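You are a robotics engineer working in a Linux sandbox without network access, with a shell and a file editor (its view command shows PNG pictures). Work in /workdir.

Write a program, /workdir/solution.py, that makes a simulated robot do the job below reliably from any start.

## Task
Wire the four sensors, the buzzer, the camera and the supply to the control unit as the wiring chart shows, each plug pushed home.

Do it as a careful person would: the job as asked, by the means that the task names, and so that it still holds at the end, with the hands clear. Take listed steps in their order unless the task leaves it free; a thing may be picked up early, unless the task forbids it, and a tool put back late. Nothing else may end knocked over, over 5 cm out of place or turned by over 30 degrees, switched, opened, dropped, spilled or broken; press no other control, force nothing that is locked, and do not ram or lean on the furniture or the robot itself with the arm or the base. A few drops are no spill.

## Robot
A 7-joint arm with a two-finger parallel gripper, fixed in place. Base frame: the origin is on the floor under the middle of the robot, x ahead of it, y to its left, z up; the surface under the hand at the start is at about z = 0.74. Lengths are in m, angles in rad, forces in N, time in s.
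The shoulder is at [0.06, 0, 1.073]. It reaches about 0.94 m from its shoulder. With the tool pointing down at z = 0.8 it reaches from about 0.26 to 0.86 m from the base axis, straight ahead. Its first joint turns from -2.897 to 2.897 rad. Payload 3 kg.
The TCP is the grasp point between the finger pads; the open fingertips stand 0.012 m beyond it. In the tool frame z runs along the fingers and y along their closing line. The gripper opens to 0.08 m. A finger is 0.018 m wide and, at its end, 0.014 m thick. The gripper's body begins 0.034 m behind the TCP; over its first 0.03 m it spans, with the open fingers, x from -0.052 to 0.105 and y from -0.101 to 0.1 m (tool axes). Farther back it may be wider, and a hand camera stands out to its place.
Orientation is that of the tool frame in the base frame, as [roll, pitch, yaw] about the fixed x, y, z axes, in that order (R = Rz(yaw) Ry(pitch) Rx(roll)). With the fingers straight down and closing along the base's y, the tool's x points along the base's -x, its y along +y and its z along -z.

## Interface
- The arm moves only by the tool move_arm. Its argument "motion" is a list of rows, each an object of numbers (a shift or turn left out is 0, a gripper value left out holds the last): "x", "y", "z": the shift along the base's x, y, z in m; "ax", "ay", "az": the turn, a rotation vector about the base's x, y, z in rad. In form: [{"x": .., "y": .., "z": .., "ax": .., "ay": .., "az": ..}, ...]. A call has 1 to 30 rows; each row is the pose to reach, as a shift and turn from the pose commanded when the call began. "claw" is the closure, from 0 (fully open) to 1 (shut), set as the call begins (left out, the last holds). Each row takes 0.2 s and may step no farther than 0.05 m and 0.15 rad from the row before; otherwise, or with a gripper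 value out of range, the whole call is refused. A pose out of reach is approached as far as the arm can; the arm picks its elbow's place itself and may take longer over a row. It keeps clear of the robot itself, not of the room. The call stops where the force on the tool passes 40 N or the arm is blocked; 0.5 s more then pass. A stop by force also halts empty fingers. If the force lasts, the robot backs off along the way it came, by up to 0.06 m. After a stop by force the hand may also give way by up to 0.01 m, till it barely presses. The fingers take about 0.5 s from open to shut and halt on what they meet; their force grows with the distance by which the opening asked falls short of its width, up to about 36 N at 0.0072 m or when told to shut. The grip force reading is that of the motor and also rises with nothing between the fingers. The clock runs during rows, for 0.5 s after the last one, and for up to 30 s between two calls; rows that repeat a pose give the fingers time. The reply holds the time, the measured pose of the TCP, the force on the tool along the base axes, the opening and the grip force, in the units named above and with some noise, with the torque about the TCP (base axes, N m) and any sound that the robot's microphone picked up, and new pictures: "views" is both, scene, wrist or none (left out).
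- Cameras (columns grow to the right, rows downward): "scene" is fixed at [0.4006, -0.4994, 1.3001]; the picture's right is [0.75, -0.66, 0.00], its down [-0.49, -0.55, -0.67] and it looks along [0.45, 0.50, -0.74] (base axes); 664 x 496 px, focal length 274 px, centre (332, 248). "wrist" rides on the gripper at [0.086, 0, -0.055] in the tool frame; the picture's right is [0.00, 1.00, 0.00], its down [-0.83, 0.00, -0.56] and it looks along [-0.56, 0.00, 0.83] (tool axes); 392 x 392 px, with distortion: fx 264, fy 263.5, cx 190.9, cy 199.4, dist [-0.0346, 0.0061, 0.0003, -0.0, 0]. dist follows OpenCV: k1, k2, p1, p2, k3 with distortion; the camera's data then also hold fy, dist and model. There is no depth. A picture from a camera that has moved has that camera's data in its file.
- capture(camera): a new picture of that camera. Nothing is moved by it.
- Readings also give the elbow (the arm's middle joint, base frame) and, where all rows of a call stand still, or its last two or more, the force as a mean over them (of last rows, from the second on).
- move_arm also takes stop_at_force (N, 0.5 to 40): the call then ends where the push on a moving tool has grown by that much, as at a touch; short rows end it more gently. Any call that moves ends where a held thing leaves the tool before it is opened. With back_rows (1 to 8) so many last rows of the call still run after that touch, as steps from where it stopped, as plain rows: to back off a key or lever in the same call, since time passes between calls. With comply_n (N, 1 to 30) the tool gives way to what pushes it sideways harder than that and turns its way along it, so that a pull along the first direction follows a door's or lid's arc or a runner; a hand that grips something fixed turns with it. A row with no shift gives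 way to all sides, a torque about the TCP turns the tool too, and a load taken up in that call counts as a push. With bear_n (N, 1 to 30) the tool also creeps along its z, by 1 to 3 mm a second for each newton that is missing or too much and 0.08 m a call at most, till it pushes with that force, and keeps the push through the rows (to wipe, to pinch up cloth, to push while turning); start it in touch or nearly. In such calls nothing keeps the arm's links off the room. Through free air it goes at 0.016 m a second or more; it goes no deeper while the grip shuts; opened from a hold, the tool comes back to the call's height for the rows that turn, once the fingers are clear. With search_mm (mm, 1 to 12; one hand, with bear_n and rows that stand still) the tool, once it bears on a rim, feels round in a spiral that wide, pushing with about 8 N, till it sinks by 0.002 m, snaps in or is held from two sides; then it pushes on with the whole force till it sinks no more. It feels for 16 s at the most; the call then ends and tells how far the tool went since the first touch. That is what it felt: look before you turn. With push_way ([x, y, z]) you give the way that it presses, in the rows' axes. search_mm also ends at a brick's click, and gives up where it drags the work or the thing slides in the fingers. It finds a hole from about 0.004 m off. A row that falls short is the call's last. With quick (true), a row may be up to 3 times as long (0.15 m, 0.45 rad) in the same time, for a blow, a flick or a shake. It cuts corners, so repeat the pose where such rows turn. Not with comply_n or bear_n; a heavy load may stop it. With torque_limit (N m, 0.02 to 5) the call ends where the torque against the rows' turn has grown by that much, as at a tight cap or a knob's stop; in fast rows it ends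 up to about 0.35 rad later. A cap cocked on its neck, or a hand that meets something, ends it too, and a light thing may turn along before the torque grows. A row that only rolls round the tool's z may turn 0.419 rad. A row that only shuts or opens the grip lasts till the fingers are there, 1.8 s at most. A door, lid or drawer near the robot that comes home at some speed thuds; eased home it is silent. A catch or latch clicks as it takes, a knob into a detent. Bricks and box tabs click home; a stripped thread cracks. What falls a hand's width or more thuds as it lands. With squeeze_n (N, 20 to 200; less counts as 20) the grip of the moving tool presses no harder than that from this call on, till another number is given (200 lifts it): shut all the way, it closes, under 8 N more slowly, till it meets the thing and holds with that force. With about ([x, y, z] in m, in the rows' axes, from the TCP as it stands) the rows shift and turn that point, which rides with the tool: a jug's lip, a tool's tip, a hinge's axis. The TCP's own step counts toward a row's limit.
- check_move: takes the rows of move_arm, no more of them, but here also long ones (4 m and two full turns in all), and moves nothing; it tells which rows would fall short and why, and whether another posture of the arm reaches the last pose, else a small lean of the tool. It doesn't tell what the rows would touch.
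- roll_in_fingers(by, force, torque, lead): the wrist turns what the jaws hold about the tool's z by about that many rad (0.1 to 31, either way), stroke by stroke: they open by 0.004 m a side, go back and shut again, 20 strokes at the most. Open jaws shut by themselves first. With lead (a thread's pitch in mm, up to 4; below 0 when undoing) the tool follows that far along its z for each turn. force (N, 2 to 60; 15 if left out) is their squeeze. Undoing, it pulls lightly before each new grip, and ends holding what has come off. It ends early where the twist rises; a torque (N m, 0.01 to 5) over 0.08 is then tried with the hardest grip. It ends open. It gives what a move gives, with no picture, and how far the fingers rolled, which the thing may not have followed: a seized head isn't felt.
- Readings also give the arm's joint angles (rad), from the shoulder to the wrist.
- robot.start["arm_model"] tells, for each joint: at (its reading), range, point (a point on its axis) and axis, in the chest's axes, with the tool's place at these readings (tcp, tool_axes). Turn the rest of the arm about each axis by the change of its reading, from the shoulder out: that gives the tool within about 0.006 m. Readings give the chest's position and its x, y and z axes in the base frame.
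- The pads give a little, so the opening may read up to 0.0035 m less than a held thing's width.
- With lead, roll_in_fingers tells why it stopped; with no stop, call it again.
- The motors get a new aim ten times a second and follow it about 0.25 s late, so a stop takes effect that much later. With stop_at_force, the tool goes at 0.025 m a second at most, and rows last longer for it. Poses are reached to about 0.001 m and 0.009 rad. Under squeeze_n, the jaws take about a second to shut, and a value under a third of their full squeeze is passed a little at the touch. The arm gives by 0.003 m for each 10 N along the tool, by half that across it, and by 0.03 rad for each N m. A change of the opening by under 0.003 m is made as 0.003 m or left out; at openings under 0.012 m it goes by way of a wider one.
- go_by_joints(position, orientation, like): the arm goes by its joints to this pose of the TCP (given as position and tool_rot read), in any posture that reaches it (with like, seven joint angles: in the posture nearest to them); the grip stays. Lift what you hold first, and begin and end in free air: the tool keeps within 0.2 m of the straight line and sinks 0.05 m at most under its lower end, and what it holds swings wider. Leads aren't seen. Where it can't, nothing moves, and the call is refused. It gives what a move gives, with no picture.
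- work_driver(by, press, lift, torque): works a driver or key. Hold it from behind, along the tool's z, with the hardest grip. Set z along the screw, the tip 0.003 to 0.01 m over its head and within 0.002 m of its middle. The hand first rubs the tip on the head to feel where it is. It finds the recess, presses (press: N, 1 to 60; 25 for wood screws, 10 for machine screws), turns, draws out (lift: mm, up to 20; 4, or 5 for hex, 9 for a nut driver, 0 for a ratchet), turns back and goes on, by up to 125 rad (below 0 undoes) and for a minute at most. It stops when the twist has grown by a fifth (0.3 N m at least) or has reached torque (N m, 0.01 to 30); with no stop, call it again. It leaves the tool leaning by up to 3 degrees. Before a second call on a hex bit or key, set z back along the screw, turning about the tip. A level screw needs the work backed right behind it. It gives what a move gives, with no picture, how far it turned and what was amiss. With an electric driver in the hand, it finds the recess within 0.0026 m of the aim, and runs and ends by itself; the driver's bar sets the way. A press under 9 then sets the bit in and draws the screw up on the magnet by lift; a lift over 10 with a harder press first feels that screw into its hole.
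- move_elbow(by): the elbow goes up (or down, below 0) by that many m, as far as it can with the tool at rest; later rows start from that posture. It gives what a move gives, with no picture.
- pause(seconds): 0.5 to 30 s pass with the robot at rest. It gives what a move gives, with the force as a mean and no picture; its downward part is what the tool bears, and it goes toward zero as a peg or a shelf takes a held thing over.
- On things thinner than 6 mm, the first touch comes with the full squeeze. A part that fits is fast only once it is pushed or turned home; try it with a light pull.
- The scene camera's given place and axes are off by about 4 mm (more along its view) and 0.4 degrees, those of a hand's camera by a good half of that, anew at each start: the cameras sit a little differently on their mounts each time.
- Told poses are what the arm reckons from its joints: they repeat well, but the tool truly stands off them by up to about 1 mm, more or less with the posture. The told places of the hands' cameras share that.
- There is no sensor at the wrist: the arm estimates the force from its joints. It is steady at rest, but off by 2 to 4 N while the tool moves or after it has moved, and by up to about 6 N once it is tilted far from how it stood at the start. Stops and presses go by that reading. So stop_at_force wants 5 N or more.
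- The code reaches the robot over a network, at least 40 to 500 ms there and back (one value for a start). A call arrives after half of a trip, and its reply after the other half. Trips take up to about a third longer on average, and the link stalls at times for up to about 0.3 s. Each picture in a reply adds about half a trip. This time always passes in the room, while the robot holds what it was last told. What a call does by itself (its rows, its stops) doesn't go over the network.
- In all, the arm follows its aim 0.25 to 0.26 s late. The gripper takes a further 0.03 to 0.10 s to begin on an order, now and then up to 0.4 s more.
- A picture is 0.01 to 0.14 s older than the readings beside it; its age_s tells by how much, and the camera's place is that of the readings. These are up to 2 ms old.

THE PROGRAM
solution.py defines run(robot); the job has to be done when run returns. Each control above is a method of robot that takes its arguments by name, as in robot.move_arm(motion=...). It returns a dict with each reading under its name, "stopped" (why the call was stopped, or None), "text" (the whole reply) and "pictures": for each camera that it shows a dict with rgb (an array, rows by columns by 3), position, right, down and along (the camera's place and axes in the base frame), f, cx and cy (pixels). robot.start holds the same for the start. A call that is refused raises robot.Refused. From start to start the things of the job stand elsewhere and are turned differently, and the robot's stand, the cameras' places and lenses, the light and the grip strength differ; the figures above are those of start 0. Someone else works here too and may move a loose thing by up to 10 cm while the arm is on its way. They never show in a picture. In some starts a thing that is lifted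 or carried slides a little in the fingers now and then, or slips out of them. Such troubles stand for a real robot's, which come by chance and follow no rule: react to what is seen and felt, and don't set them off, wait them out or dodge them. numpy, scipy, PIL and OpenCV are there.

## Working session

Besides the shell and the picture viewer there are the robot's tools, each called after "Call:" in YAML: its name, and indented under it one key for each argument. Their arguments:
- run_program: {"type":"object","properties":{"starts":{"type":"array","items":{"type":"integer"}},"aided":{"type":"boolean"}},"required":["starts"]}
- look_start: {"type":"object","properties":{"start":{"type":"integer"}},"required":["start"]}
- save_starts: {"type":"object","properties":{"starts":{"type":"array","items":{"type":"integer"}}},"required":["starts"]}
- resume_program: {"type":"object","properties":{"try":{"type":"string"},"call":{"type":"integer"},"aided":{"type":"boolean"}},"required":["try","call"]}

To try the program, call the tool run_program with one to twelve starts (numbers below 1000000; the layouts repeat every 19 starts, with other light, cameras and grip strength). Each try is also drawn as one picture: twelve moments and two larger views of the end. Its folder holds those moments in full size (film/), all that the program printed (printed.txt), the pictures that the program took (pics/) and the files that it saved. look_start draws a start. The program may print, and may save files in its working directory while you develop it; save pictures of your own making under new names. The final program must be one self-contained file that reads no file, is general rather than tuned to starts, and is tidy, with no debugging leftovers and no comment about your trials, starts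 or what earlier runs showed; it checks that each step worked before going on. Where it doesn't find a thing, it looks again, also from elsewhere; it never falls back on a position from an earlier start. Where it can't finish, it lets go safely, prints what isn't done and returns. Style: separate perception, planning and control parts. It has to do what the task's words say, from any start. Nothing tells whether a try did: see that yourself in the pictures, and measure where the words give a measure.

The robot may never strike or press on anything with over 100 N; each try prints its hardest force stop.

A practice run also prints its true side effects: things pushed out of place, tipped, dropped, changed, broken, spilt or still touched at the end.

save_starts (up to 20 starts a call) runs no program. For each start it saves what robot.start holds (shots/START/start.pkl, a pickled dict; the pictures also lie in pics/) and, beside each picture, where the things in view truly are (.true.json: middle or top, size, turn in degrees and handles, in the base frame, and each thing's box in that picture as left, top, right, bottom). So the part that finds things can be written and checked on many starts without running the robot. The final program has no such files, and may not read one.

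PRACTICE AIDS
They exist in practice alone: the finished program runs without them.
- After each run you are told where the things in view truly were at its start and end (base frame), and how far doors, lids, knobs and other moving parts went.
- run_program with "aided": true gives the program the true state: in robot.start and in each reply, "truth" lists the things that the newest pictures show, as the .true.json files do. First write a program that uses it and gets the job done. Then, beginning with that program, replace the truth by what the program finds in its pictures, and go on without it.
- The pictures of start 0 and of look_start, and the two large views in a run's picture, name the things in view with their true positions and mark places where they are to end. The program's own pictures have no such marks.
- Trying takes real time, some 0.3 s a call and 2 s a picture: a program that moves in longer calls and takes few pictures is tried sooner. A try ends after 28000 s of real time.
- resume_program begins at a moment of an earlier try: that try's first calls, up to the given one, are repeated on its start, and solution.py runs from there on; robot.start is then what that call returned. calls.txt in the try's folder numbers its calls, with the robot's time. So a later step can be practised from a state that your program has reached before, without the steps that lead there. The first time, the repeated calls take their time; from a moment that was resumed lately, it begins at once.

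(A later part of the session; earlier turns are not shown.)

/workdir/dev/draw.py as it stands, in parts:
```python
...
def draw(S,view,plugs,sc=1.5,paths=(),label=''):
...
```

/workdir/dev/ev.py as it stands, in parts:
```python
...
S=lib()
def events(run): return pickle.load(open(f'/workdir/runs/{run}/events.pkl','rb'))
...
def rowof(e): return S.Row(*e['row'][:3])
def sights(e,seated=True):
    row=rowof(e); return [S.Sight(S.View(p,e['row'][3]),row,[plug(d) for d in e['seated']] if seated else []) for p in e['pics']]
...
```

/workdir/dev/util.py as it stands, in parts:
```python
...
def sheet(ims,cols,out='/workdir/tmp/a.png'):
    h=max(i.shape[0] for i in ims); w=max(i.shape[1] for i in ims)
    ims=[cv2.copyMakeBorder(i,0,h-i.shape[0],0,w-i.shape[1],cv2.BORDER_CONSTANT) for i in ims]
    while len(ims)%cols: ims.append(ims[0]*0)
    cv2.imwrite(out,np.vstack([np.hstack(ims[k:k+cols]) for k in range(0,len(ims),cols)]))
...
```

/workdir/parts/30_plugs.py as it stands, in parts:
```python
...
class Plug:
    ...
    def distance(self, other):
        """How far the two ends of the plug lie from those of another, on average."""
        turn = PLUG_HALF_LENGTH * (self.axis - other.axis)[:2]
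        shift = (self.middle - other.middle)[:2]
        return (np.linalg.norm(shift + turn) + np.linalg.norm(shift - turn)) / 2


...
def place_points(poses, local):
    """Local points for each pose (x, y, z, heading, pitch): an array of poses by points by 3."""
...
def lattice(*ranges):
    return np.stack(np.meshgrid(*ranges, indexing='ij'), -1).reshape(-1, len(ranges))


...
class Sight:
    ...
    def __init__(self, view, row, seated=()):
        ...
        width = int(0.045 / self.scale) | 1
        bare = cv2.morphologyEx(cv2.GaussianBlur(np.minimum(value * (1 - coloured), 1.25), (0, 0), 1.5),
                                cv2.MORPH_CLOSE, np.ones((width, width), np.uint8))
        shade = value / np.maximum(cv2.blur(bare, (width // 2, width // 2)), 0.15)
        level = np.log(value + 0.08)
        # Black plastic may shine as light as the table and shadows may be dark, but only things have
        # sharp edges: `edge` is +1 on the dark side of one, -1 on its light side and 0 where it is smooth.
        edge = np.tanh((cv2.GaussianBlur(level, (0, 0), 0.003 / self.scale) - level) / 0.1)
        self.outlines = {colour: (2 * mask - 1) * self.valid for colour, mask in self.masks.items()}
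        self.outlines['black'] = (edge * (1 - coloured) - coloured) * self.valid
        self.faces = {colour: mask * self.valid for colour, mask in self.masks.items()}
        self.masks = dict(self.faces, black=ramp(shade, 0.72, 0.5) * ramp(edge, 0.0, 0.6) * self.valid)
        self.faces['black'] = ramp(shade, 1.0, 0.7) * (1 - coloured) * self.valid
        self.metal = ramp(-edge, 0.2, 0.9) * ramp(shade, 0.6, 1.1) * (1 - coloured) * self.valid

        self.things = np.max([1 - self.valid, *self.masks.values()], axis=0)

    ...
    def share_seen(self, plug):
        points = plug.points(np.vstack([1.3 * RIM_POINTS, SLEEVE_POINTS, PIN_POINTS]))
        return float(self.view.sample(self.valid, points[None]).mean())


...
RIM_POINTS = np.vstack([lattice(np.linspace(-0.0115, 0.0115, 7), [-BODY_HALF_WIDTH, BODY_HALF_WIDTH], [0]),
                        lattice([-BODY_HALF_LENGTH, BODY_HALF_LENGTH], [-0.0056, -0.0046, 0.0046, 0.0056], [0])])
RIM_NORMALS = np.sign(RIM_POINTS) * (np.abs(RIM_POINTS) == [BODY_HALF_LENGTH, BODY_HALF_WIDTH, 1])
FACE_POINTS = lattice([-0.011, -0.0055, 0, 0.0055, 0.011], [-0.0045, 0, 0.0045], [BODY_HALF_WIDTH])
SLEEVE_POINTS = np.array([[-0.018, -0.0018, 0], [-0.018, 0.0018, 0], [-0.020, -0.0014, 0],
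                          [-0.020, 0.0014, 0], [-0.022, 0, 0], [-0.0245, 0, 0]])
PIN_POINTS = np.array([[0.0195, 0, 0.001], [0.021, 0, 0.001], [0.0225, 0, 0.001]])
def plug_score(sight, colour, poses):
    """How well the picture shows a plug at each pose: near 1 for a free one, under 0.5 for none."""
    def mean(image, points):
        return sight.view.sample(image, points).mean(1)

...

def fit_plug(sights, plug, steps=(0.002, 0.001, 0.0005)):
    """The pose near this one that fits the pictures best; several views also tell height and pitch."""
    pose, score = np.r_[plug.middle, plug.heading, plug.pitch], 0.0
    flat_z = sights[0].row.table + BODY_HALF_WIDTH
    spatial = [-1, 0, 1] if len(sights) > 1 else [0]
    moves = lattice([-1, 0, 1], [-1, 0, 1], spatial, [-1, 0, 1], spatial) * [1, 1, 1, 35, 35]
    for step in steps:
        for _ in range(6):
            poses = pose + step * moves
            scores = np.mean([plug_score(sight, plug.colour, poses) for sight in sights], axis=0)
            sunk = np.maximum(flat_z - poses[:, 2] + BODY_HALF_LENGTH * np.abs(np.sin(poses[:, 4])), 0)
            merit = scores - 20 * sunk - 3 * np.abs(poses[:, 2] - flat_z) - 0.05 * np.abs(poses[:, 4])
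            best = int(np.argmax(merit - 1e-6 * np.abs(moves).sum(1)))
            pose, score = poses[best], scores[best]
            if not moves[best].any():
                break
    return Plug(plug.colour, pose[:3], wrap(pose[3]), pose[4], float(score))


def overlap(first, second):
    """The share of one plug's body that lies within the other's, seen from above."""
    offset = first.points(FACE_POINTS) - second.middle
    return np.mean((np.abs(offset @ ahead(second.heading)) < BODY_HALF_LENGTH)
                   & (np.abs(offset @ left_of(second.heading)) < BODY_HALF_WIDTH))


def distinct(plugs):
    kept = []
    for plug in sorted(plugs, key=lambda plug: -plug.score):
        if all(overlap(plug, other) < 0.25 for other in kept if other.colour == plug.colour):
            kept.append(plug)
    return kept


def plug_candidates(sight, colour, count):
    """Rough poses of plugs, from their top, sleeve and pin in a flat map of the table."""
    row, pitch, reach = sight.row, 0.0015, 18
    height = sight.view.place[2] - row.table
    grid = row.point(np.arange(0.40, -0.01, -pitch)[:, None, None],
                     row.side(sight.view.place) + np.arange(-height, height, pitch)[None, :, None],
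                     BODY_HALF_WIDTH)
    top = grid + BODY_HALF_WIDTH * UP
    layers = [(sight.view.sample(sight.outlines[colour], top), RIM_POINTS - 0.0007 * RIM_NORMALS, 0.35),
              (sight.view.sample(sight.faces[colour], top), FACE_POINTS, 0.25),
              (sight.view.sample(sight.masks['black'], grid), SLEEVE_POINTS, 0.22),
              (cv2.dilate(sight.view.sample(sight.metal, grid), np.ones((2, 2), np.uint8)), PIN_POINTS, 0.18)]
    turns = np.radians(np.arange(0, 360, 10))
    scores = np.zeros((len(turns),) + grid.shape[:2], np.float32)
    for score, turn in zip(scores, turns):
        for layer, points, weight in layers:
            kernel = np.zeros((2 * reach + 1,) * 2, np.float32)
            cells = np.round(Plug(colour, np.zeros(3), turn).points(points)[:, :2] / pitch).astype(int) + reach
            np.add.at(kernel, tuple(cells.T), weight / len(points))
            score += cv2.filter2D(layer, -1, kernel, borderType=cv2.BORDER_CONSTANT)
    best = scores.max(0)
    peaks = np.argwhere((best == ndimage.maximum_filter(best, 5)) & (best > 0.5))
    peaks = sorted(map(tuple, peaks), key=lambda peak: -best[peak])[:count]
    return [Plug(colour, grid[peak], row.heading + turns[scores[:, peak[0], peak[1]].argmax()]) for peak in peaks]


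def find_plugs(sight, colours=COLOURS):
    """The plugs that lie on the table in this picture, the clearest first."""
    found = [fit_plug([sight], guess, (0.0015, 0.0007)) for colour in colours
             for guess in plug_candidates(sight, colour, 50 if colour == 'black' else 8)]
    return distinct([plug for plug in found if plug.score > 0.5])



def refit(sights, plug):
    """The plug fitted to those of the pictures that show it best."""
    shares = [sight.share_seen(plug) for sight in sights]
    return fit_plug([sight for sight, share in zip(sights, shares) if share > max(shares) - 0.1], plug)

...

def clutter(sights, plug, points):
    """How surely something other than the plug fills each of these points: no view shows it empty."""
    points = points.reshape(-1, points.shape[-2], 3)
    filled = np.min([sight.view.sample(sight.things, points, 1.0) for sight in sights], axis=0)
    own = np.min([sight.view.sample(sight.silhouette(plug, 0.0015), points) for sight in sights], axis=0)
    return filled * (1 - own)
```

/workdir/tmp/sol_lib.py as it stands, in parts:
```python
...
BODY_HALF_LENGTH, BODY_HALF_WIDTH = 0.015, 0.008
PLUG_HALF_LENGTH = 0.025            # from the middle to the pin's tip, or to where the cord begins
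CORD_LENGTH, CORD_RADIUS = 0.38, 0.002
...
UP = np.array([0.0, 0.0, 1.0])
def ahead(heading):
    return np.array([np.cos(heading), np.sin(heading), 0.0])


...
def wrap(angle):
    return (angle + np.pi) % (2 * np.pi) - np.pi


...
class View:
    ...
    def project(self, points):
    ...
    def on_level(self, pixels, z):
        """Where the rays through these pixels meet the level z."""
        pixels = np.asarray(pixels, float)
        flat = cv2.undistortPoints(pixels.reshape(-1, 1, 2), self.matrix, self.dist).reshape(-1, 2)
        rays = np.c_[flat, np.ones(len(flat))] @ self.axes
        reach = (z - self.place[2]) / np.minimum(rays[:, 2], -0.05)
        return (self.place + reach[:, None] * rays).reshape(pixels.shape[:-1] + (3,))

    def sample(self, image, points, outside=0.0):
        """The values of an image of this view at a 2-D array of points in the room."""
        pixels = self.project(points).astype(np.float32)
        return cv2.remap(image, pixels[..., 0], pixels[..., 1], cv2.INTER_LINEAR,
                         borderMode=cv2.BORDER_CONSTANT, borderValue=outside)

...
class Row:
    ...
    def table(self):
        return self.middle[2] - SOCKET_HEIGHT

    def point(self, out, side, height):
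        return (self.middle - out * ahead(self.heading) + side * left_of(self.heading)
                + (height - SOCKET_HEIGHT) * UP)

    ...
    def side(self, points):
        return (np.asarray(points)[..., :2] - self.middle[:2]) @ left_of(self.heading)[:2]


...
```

View /workdir/tmp/a.png

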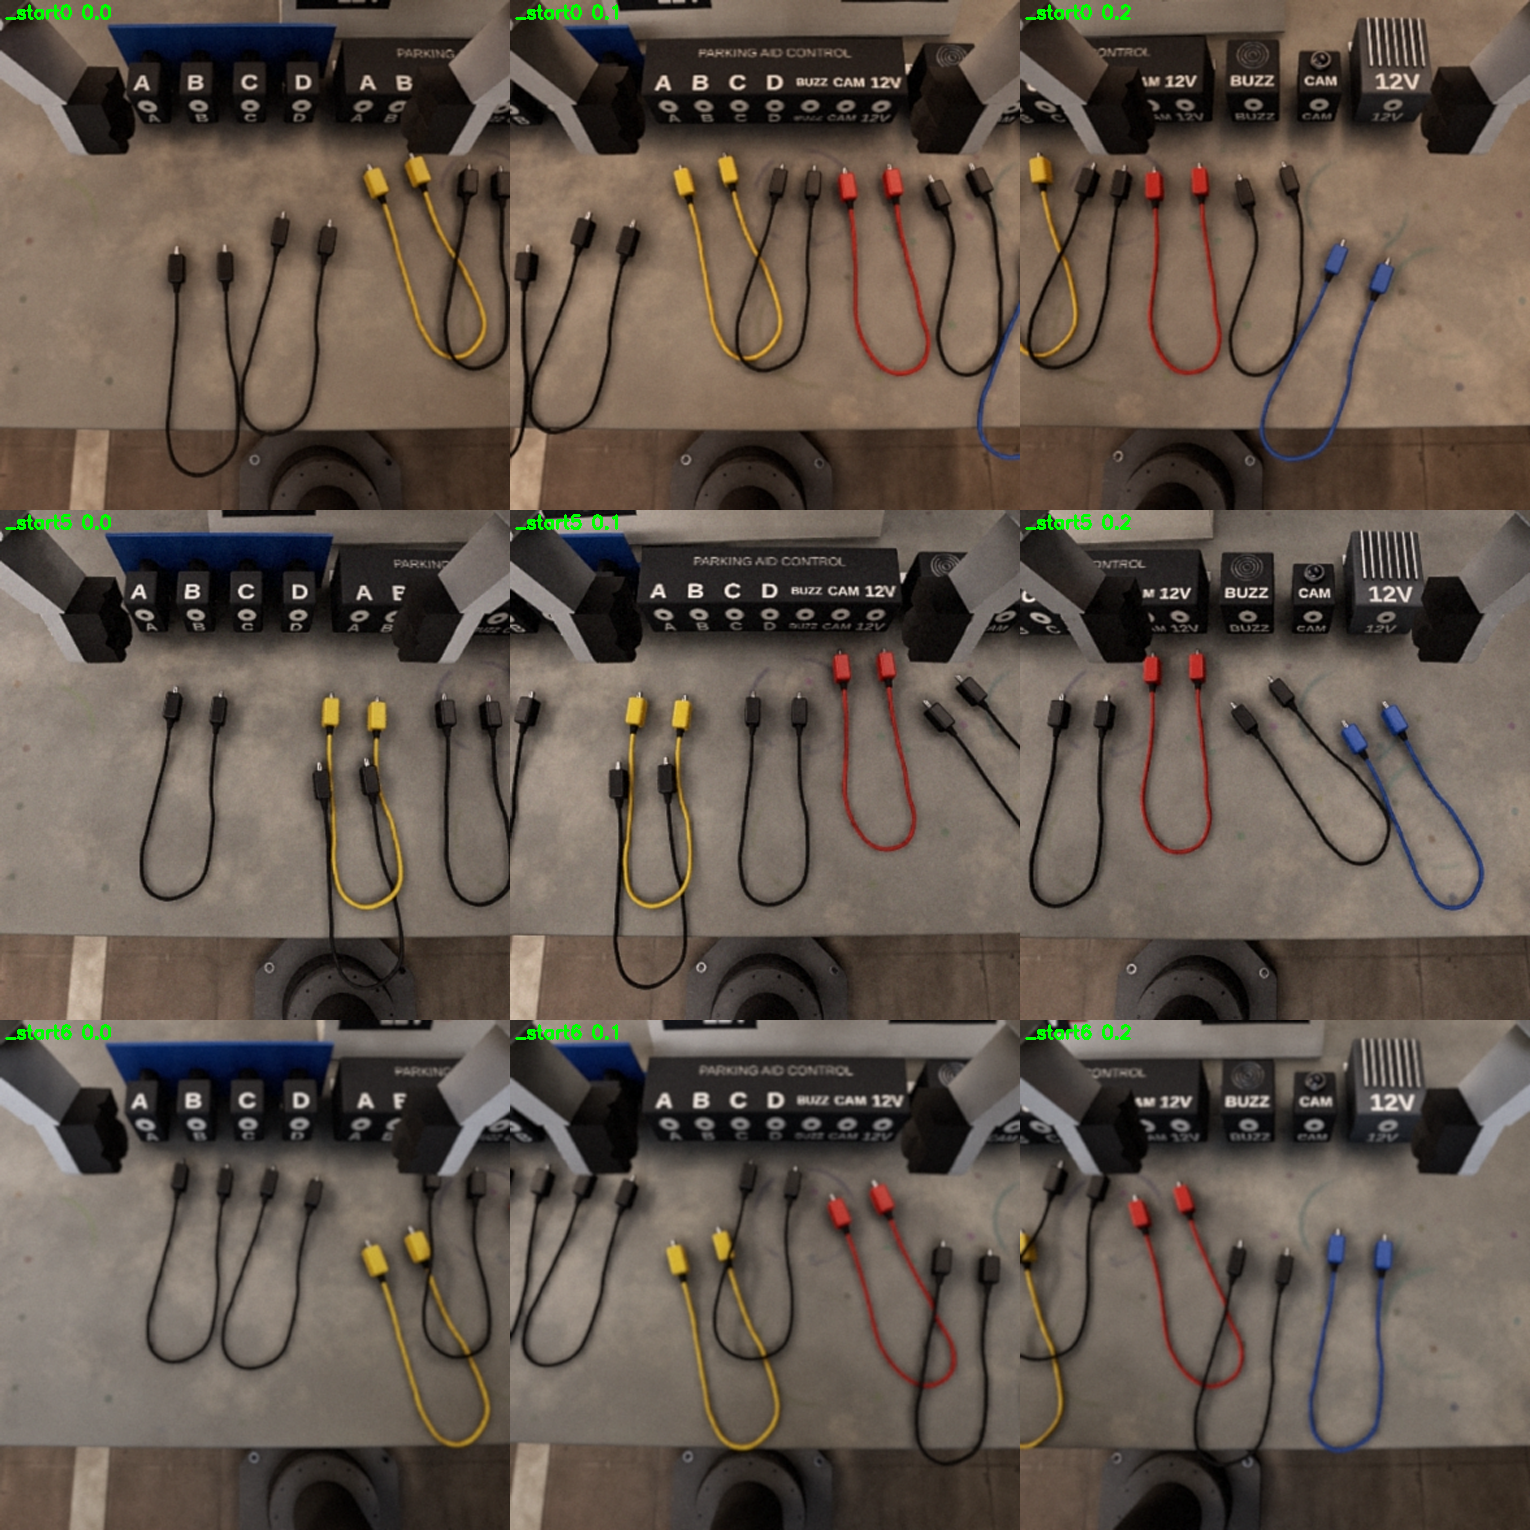

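```bash
cd /workdir; python3 dev/ev.py 1.0 4 009_start0:66 009_start2:50 009_start6:51; grep -c STEP runs/009_start*/log.txt; grep STEP runs/009_start2/log.txt | cut -c1-110; tail -1 runs/009_start*/log.txt
```

```text
runs/009_start0/log.txt:22
runs/009_start2/log.txt:22
runs/009_start6/log.txt:22
STEP sensor D black(109,9,8.0) h6 p0 s0.78 [T4 e-0.6,-0.0,1.1 dh-0 tp0]
STEP unit D black(98,-37,8.0) h-50 p0 s0.80 [T5 e-0.2,-0.7,1.1 dh0 tp0]
STEP sensor B black(40,291,8.0) h-5 p0 s0.69 [T2 e-0.6,-0.7,1.1 dh-1 tp0]
STEP unit B black(43,241,8.0) h-1 p0 s0.68 [T3 e-0.1,-0.6,1.1 dh0 tp0]
STEP unit C black(109,-232,8.5) h16 p-2 s0.84 [T7 e-0.9,0.3,1.6 dh-1 tp0]
STEP sensor C black(116,-182,10.0) h-68 p-3 s0.78 [T6 e0.2,-0.1,1.1 dh-0 tp7]
STEP buzzer blue(52,-337,8.0) h7 p0 s0.90 [T9 e-0.9,-0.2,1.1 dh0 tp0]
STEP unit BUZZ blue(52,-281,8.0) h-46 p0 s0.91 [T8 e-0.1,-0.4,1.1 dh-1 tp0]
STEP unit 12V red(117,-92,8.0) h4 p0 s0.75
STEP supply red(81,-169,8.0) h-21 p0 s0.77
STEP unit CAM yellow(52,194,8.0) h-1 p0 s0.76
STEP unit CAM yellow(52,193,8.0) h-1 p0 s0.75
STEP unit CAM yellow(52,193,8.0) h0 p0 s0.76
STEP unit CAM yellow(52,193,8.0) h0 p0 s0.76
STEP unit CAM yellow(52,193,8.0) h-1 p0 s0.75
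STEP camera yellow(54,143,8.5) h-3 p-1 s0.78
STEP camera yellow(73,-229,10.5) h-31 p-9 s0.65
STEP unit CAM yellow(104,122,14.0) h115 p-6 s0.74
STEP unit CAM yellow(106,-69,9.5) h-51 p-3 s0.74
STEP unit A black(141,-142,10.5) h168 p-10 s0.74 [T4 e-0.6,0.0,0.6 dh-179 tp14]
STEP unit A black(105,185,8.5) h-21 p-2 s0.73 [T1 e-0.6,-1.2,1.6 dh1 tp1]
STEP sensor A black(119,331,8.0) h60 p0 s0.86 [T0 e-0.9,0.5,1.1 dh1 tp0]tail: option used in invalid context -- 1
```

View /workdir/tmp/a.png

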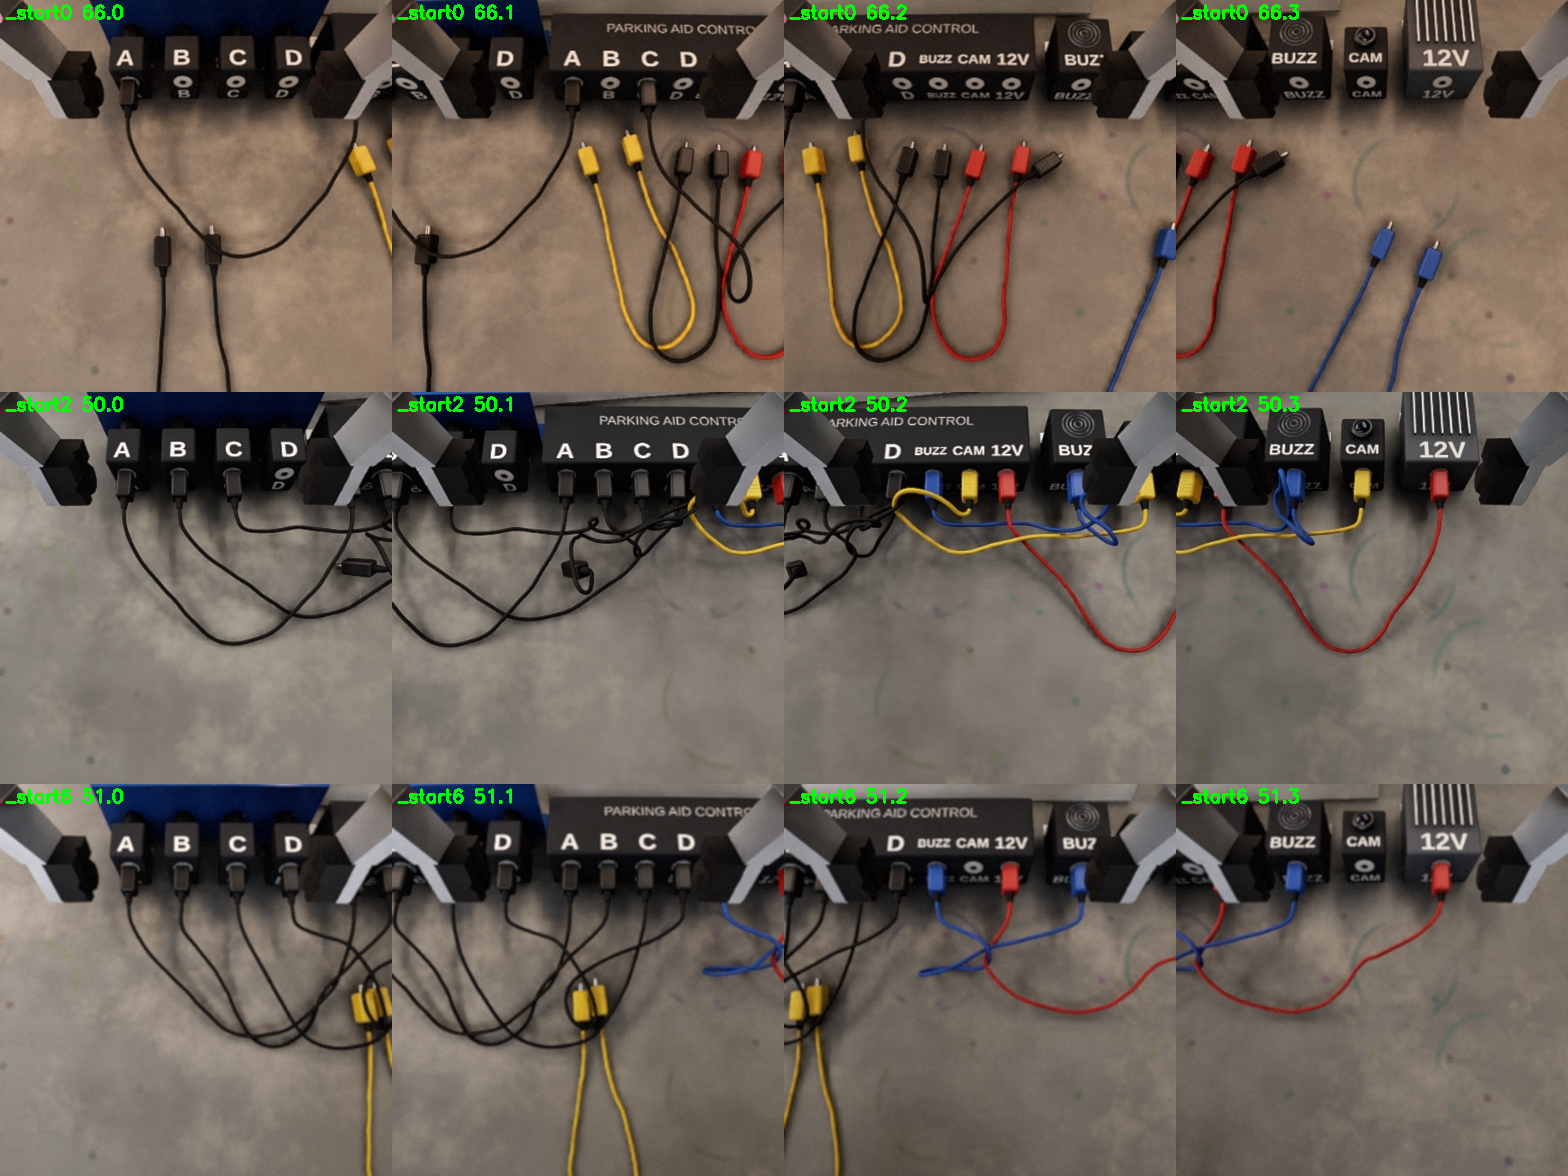

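```bash
cd /workdir; mkdir -p old; cp -r parts old/parts_v1; python3 - <<'E'
import re
p='parts/30_plugs.py'; s=open(p).read()
a=s.index('def fit_plug('); b=s.index('def overlap(')
s=s[:a]+'''def climb(sights, plug, steps, spatial):
    """The pose near this one that fits the pictures best; height and pitch vary only if `spatial`."""
    pose, score = np.r_[plug.middle, plug.heading, plug.pitch], 0.0
    flat_z = sights[0].row.table + BODY_HALF_WIDTH
    free = [-1, 0, 1] if spatial else [0]
    moves = lattice([-1, 0, 1], [-1, 0, 1], free, [-1, 0, 1], free) * [1, 1, 1, 35, 35]
    for step in steps:
        for _ in range(6):
            poses = pose + step * moves
            scores = np.mean([plug_score(sight, plug.colour, poses) for sight in sights], axis=0)
            sunk = np.maximum(flat_z - poses[:, 2] + BODY_HALF_LENGTH * np.abs(np.sin(poses[:, 4])), 0)
            merit = scores - 20 * sunk - 3 * np.abs(poses[:, 2] - flat_z) - 0.05 * np.abs(poses[:, 4])
            best = int(np.argmax(merit - 1e-6 * np.abs(moves).sum(1)))
            pose, score = poses[best], scores[best]
            if not moves[best].any():
                break
    return Plug(plug.colour, pose[:3], wrap(pose[3]), pose[4], float(score))


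def fit_plug(sights, plug):
    """The plug as the pictures show it: flat on the table, unless several views clearly tell otherwise."""
    level = replace(plug, middle=np.r_[plug.middle[:2], sights[0].row.table + BODY_HALF_WIDTH], pitch=0.0)
    flat = climb(sights, level, (0.002, 0.001, 0.0005), False)
    if len(sights) < 2:
        return flat
    raised = climb(sights, plug, (0.002, 0.001, 0.0005), True)
    return raised if raised.score > flat.score + 0.025 else flat


'''+s[b:]
a=s.index('def plug_candidates('); b=s.index('def clutter(')
s=s[:a]+'''def plug_candidates(sight, colour, count):
    """Rough poses of plugs, from their top, sleeve and pin in a flat map of the table."""
    row, pitch = sight.row, 0.0015
    reach = 0.8 * (sight.view.place[2] - row.table)
    grid = row.point(np.arange(0.37, -0.03, -pitch)[:, None, None],
                     row.side(sight.view.place) + np.arange(-reach, reach, pitch)[None, :, None], BODY_HALF_WIDTH)
    top = grid + BODY_HALF_WIDTH * UP
    face = sight.view.sample(sight.faces[colour], top)
    layers = [(sight.view.sample(sight.outlines[colour], top), RIM_POINTS - 0.0007 * RIM_NORMALS, 0.35),
              (face, FACE_POINTS, 0.25), (sight.view.sample(sight.masks['black'], grid), SLEEVE_POINTS, 0.22),
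              (cv2.dilate(sight.view.sample(sight.metal, grid), np.ones((2, 2), np.uint8)), PIN_POINTS, 0.18)]
    edged = cv2.blur(sight.view.sample(sight.masks[colour], top), (13, 13))
    cells = np.flatnonzero((cv2.blur(face, (7, 7)) > 0.4) & (edged > 0.2))
    turns = np.radians(np.arange(0, 360, 10))
    scores = np.zeros((len(turns), len(cells)), np.float32)
    for layer, points, weight in layers:
        offsets = np.round(place_points(np.c_[np.zeros((len(turns), 3)), turns, 0 * turns], points) / pitch)
        for score, shifts in zip(scores, offsets.astype(int) @ [face.shape[1], 1, 0]):
            score += weight * layer.take(cells + shifts[:, None], mode='clip').mean(0)
    best, heading = np.zeros((2,) + face.shape)
    best.flat[cells], heading.flat[cells] = scores.max(0), row.heading + turns[scores.argmax(0)]
    peaks = np.argwhere((best == ndimage.maximum_filter(best, 5)) & (best > 0.5))
    peaks = sorted(map(tuple, peaks), key=lambda peak: -best[peak])[:count]
    return [Plug(colour, grid[peak], heading[peak]) for peak in peaks]


def loose_plugs(sights, colour):
    """What may be loose plugs of this colour, the clearest first, each fitted to the views that show it best."""
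    guesses = [climb([sight], guess, (0.0015, 0.0007), False) for sight in sights
               for guess in plug_candidates(sight, colour, 30 if colour == 'black' else 6)]
    found = []
    for guess in distinct([guess for guess in guesses if guess.score > 0.5]):
        shares = [sight.share_seen(guess) for sight in sights]
        found.append(fit_plug([sight for sight, share in zip(sights, shares) if share > max(shares) - 0.05], guess))
    return distinct([plug for plug in found if plug.score > 0.45])


'''+s[b:]
s=s.replace("* self.valid\n\n        self.things","* self.valid\n        self.things")
open(p,'w').write(s)
E
cat > parts/40_cords.py <<'E'


# ---------------------------------------------------------------------------
# Perception: cords and whole leads
# ---------------------------------------------------------------------------

CORD_STEP = 0.005
UNTRACED = 18.0             # the cost of a run of cord that the pictures do not support


@dataclass(eq=False)
class Lead:
    """Two plugs, each with the run of the cord from its tail on. A seated plug comes first."""
    plugs: tuple
    cords: tuple
    doubt: float = 0.0      # near 1 if the second plug might as well belong to another lead

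    @property
    def colour(self):
        return self.plugs[0].colour

    def cord_of(self, plug):
        return self.cords[self.plugs.index(plug)]


class Trace:
    """Smooth curves grown from a plug's tail along cord of its colour, as they appear on the table's level."""
    BEAM = 700
    BENDS = np.radians([-26, -17, -10, -4, 0, 4, 10, 17, 26])

    def __init__(self, sight, plug):
        self.sight, self.level = sight, sight.row.table + CORD_RADIUS
        hidden = np.max([mask for colour, mask in sight.masks.items() if colour != plug.colour], axis=0)
        misfit = (1 - sight.masks[plug.colour]) * (1 - 0.65 * np.maximum(hidden, 0.6 * (1 - sight.valid)))
        self.misfit = cv2.GaussianBlur(misfit, (0, 0), 0.7)
        nudges = lattice([-0.0015, 0, 0.0015], [-0.0015, 0, 0.0015], [-0.15, 0, 0.15])
        self.steps = [(self.start(plug) + nudges, np.zeros(len(nudges)), None)]
        while len(self.steps) * CORD_STEP < CORD_LENGTH + 0.035:
            self.steps.append(self.grow(*self.steps[-1][:2]))

    def start(self, plug):
        """Where the cord leaves this plug and which way."""
        view = self.sight.view
        tail, beyond = view.on_level(view.project([plug.tail, plug.tail - 0.01 * plug.axis]), self.level)
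        return np.r_[tail[:2], np.arctan2(*(beyond - tail)[1::-1])]

    def grow(self, ends, costs):
        """The best curves one step longer: their ends (x, y, heading), costs and parents."""
        heading = ends[:, None, 2] + self.BENDS
        run = CORD_STEP * np.stack([np.cos(heading), np.sin(heading), 0 * heading], -1)
        tips = np.c_[ends[:, :2], np.full(len(ends), self.level)][:, None] + run
        seen = np.mean([self.sight.view.sample(self.misfit, points, 0.6) for points in (tips, tips - run / 2)], axis=0)
        grown = (costs[:, None] + 1.5 * seen ** 2 + 2.0 * self.BENDS ** 2).ravel()
        states = np.dstack([tips[..., :2], heading]).reshape(-1, 3)
        order = np.argsort(grown)
        cells = np.round(states[order] / [0.002, 0.002, 0.12]).astype(np.int64) @ [1 << 24, 1 << 12, 1]
        kept = order[np.sort(np.unique(cells, return_index=True)[1])[:self.BEAM]]
        return states[kept], grown[kept], kept // len(self.BENDS)

    def curve(self, step=int(CORD_LENGTH / CORD_STEP), index=0):
        """One of the curves; if none is named, the best of a cord's length."""
        points = []
        for ends, _, parents in self.steps[step::-1]:
            points.append([*ends[index, :2], self.level])
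            index = None if parents is None else parents[index]
        return np.array(points[::-1])

    def link(self, other):
        """How badly the picture fits one cord that ends at the other plug, and that cord."""
        goal, best = self.start(other), (UNTRACED, None)
        for step in range(int((CORD_LENGTH - 0.06) / CORD_STEP), len(self.steps)):
            ends, costs, _ = self.steps[step]
            total = (costs + np.sum(((ends[:, :2] - goal[:2]) / 0.005) ** 2, axis=1)
                     + (wrap(ends[:, 2] - goal[2] - np.pi) / 0.4) ** 2
                     + ((step * CORD_STEP - CORD_LENGTH) / 0.015) ** 2)
            if total.min() < best[0]:
                best = (total.min(), self.curve(step, total.argmin()))
        return best


def nearest_sights(sights, point):
    return sorted(sights, key=lambda sight: np.linalg.norm(sight.view.place - point))


def join(plugs, traces, i, j):
    """The cost of taking two plugs for one lead, going by the cord, and that lead."""
    links = [trace.link(plugs[j]) for trace in traces[i]]
    links += [(cost, cord[::-1]) for cost, cord in (trace.link(plugs[i]) for trace in traces[j]) if cord is not None]
    cost, cord = min(links, key=lambda link: link[0])
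    cords = (traces[i][0].curve(), traces[j][0].curve()) if cord is None else (cord, cord[::-1])
    return cost, Lead((plugs[i], plugs[j]), cords)


def with_unseen_plug(plug, cord):
    """The lead of a lone plug, with a second plug supposed at the far end of its cord."""
    heading = np.arctan2(*(cord[-1] - cord[-3])[1::-1])
    middle = cord[-1] + PLUG_HALF_LENGTH * ahead(heading) + (BODY_HALF_WIDTH - CORD_RADIUS) * UP
    return Lead((plug, Plug(plug.colour, middle, heading, score=0.0)), (cord, cord[::-1]))


def surprise(lead, earlier):
    """How far the lead differs from the most similar one of the last look."""
    def moved(plug, before):
        return min(plug.distance(before) / 0.02, 1.0)

    return min([3.0 * sum(map(moved, lead.plugs, ends)) for other in earlier
                for ends in (other.plugs, other.plugs[::-1])], default=0.0)


def find_leads(sights, colour, count, anchors, earlier):
    """Up to `count` leads of this colour. `anchors` are the seated plugs whose partners are loose."""
    plugs = [*anchors, *loose_plugs(sights, colour)[:2 * count - len(anchors) + 2]]
    traces = [[Trace(sight, plug) for sight in nearest_sights(sights, plug.middle)[:2 if plug in anchors else 1]]
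              for plug in plugs]
    options = {(i, j): join(plugs, traces, i, j) for i, j in itertools.combinations(range(len(plugs)), 2)
               if j >= len(anchors)}
    options.update({(i, i): (UNTRACED - 3, with_unseen_plug(plug, traces[i][0].curve())) for i, plug in enumerate(plugs)})
    costs = {key: cost + surprise(lead, earlier) + sum(25 * np.clip(0.7 - plug.score, 0, 0.28) for plug in lead.plugs)
             for key, (cost, lead) in options.items()}

    @functools.lru_cache(None)
    def match(free, wanted, banned=None):
        if not wanted or not free:
            return 2.0 * UNTRACED * wanted, ()
        first = min(free)
        ways = [] if first < len(anchors) else [match(free - {first}, wanted, banned)]
        for key in [(first, other) for other in free if (first, other) in costs and (first, other) != banned]:
            cost, rest = match(free - set(key), wanted - 1, banned)
            ways.append((cost + costs[key], (key, *rest)))
        return min(ways, default=(np.inf, ()))

    everything = frozenset(range(len(plugs)))
    total, keys = match(everything, count)
    return [replace(options[key][1], doubt=float(np.exp((total - match(everything, count, key)[0]) / 3))) for key in keys]


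def lies_on(sights, upper, lower):
    """Whether the cords of two leads cross, and the colour of the first shows there rather than the second's."""
    gaps = np.linalg.norm(upper.cords[0][:, None] - lower.cords[0], axis=-1)
    if gaps.min() > 0.0035 or upper.colour == lower.colour:
        return False
    sight = nearest_sights(sights, upper.cords[0][gaps.min(1).argmin()])[0]

    def break_in(lead, near):
        points = np.linspace(lead.cords[0][:-1], lead.cords[0][1:], 5)[:, near[:-1] | near[1:]]
        return 1 - sight.view.sample(cv2.dilate(sight.masks[lead.colour], np.ones((2, 2), np.uint8)), points).min()

    return break_in(lower, gaps.min(0) < 0.005) > break_in(upper, gaps.min(1) < 0.005) + 0.2
E
cat > dev/t1.py <<'E'
import sys,time; sys.path.insert(0,'/workdir/dev')
from ev import *
ims=[]
for a in sys.argv[1:]:
    run,k=a.split(':'); e=events(run)[int(k)]; t0=time.process_time(); ss=sights(e); row=rowof(e)
    ss.sort(key=lambda s:-row.side(s.view.place))
    L=[l for c in S.COLOURS for l in S.find_leads(ss,c,4 if c=='black' else 1,[],[])]
    L.sort(key=lambda l:-row.side(l.plugs[0].middle))
    on=[(i,j) for i,a in enumerate(L) for j,b in enumerate(L) if i!=j and S.lies_on(ss,a,b)]
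    print(a,'cpu %.1f'%(time.process_time()-t0),[(l.colour[:3],round(l.doubt,2),[round(p.score,2) for p in l.plugs]) for l in L],'on',on)
    ims+=[draw(S,s.view,[p for l in L for p in l.plugs],1.3,[l.cords[0] for l in L],label=a[-9:]) for s in ss]
sheet(ims,len(ss))
E
python3 dev/t1.py 010_start0:0 010_start6:0 010_start5:0 010_start2:0;  python3 dev/t1.py 010_start5:22 010_start2:22 010_start2:0
```

```text
010_start0:0 cpu 2.6 [('bla', 0.01, [0.77, 0.72]), ('bla', 0.01, [0.75, 0.73]), ('yel', 0.0, [0.69, 0.65]), ('bla', 0.0, [0.78, 0.77]), ('red', 0.0, [0.81, 0.77]), ('bla', 0.0, [0.82, 0.76]), ('blu', 0.0, [0.9, 0.89])] on [(2, 3), (6, 5)]
010_start6:0 cpu 2.6 [('bla', 0.1, [0.64, 0.51]), ('bla', 0.1, [0.71, 0.65]), ('yel', 0.0, [0.79, 0.72]), ('bla', 0.0, [0.7, 0.6]), ('red', 0.0, [0.82, 0.74]), ('bla', 0.0, [0.71, 0.7]), ('blu', 0.0, [0.84, 0.83])] on [(2, 3)]
010_start5:0 cpu 2.6 [('bla', 0.0, [0.71, 0.7]), ('bla', 0.0, [0.64, 0.6]), ('yel', 0.0, [0.82, 0.81]), ('bla', 0.0, [0.73, 0.72]), ('red', 0.0, [0.76, 0.72]), ('bla', 0.0, [0.79, 0.78]), ('blu', 0.0, [0.87, 0.87])] on [(2, 1)]
010_start2:0 cpu 2.8 [('bla', 0.11, [0.74, 0.68]), ('bla', 0.0, [0.68, 0.57]), ('yel', 0.0, [0.64, 0.62]), ('bla', 0.0, [0.73, 0.71]), ('red', 0.0, [0.83, 0.81]), ('bla', 0.0, [0.79, 0.75]), ('blu', 0.0, [0.83, 0.55])] on []
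010_start5:22 cpu 2.6 [('bla', 0.0, [0.8, 0.77]), ('bla', 0.01, [0.76, 0.74]), ('yel', 0.0, [0.85, 0.83]), ('bla', 0.01, [0.77, 0.75]), ('red', 0.0, [0.85, 0.84]), ('bla', 0.0, [0.81, 0.8]), ('blu', 0.02, [0.89, 0.86])] on [(2, 1), (6, 5)]
010_start2:22 cpu 2.9 [('bla', 0.49, [0.74, 0.68]), ('bla', 0.01, [0.73, 0.7]), ('yel', 0.0, [0.84, 0.8]), ('bla', 0.01, [0.77, 0.75]), ('red', 0.0, [0.86, 0.85]), ('bla', 0.02, [0.8, 0.78]), ('blu', 0.0, [0.9, 0.89])] on [(6, 5)]
010_start2:0 cpu 2.6 [('bla', 0.11, [0.74, 0.68]), ('bla', 0.0, [0.68, 0.57]), ('yel', 0.0, [0.64, 0.62]), ('bla', 0.0, [0.73, 0.71]), ('red', 0.0, [0.83, 0.81]), ('bla', 0.0, [0.79, 0.75]), ('blu', 0.0, [0.83, 0.55])] on []
```

View /workdir/tmp/a.png

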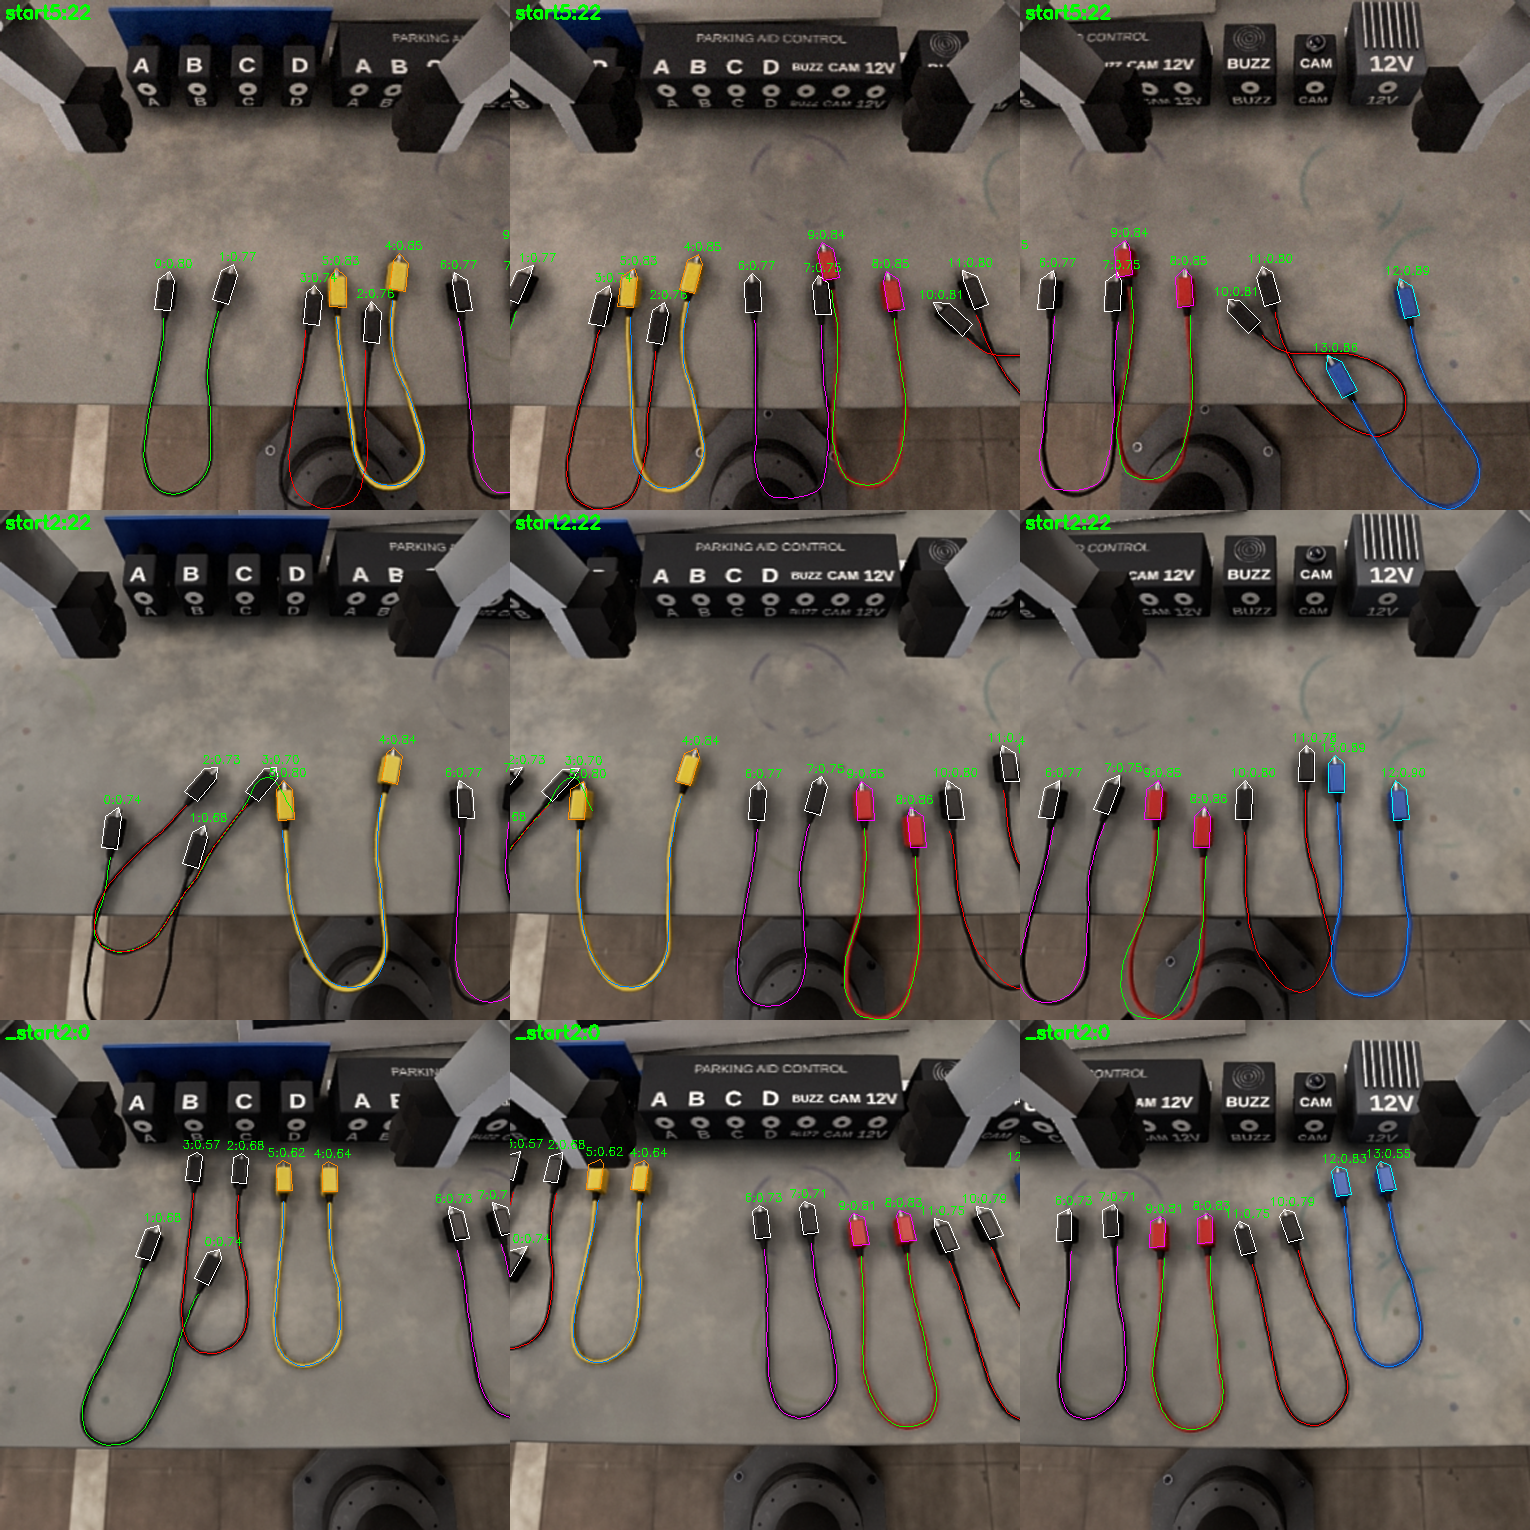

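```bash
cd /workdir; cat > dev/t2.py <<'E'
import sys,time,itertools; sys.path.insert(0,'/workdir/dev')
from ev import *
ims=[]
for a in sys.argv[1:]:
    run,k=a.split(':'); e=events(run)[int(k)]; ss=sights(e); row=rowof(e)
    L=[l for c in S.COLOURS for l in S.find_leads(ss,c,4 if c=='black' else 1,[],[])]
    for A,B in itertools.combinations(L,2):
        gaps=np.linalg.norm(A.cords[0][:,None]-B.cords[0],axis=-1)
        lab,n=S.ndimage.label(gaps.min(0)<0.005)
        for c in range(1,n+1):
            idx=np.flatnonzero(lab==c); p=B.cords[0][idx[gaps.min(0)[idx].argmin()]]
            s=S.nearest_sights(ss,p)[0]; q=s.view.project(p)
            im=cv2.getRectSubPix(s.view.rgb[...,::-1].copy(),(40,40),tuple(map(float,q)))[::-1,::-1]
            im=cv2.resize(im,None,fx=5,fy=5,interpolation=cv2.INTER_CUBIC)
            lo,hi=max(idx[0]-1,0),idx[-1]+2
            pts=np.linspace(B.cords[0][lo:hi][:-1],B.cords[0][lo:hi][1:],5)
            v=s.view.rgb.astype(np.float32); 
            if B.colour!='black':
                ch={'red':v[...,0]-v[...,1],'yellow':(v[...,0]+v[...,1])/2-v[...,2],'blue':v[...,2]-v[...,0]}[B.colour]
                ch={'red':v[...,0],'yellow':v[...,0],'blue':v[...,2]}[B.colour]
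                t='%.2f %.2f'%(s.view.sample(s.masks[B.colour],pts).min(), s.view.sample(ch,pts).min()/np.median(s.view.sample(ch,B.cords[0][None])))
            else: t=''
            cv2.putText(im,a[-8:]+' '+t,(2,14),0,0.45,(0,255,0),1); ims.append(im)
sheet(ims,6)
E
python3 dev/t2.py 010_start0:0 010_start6:0 010_start5:0 010_start5:22 010_start2:22
```

```text
(no output)
```

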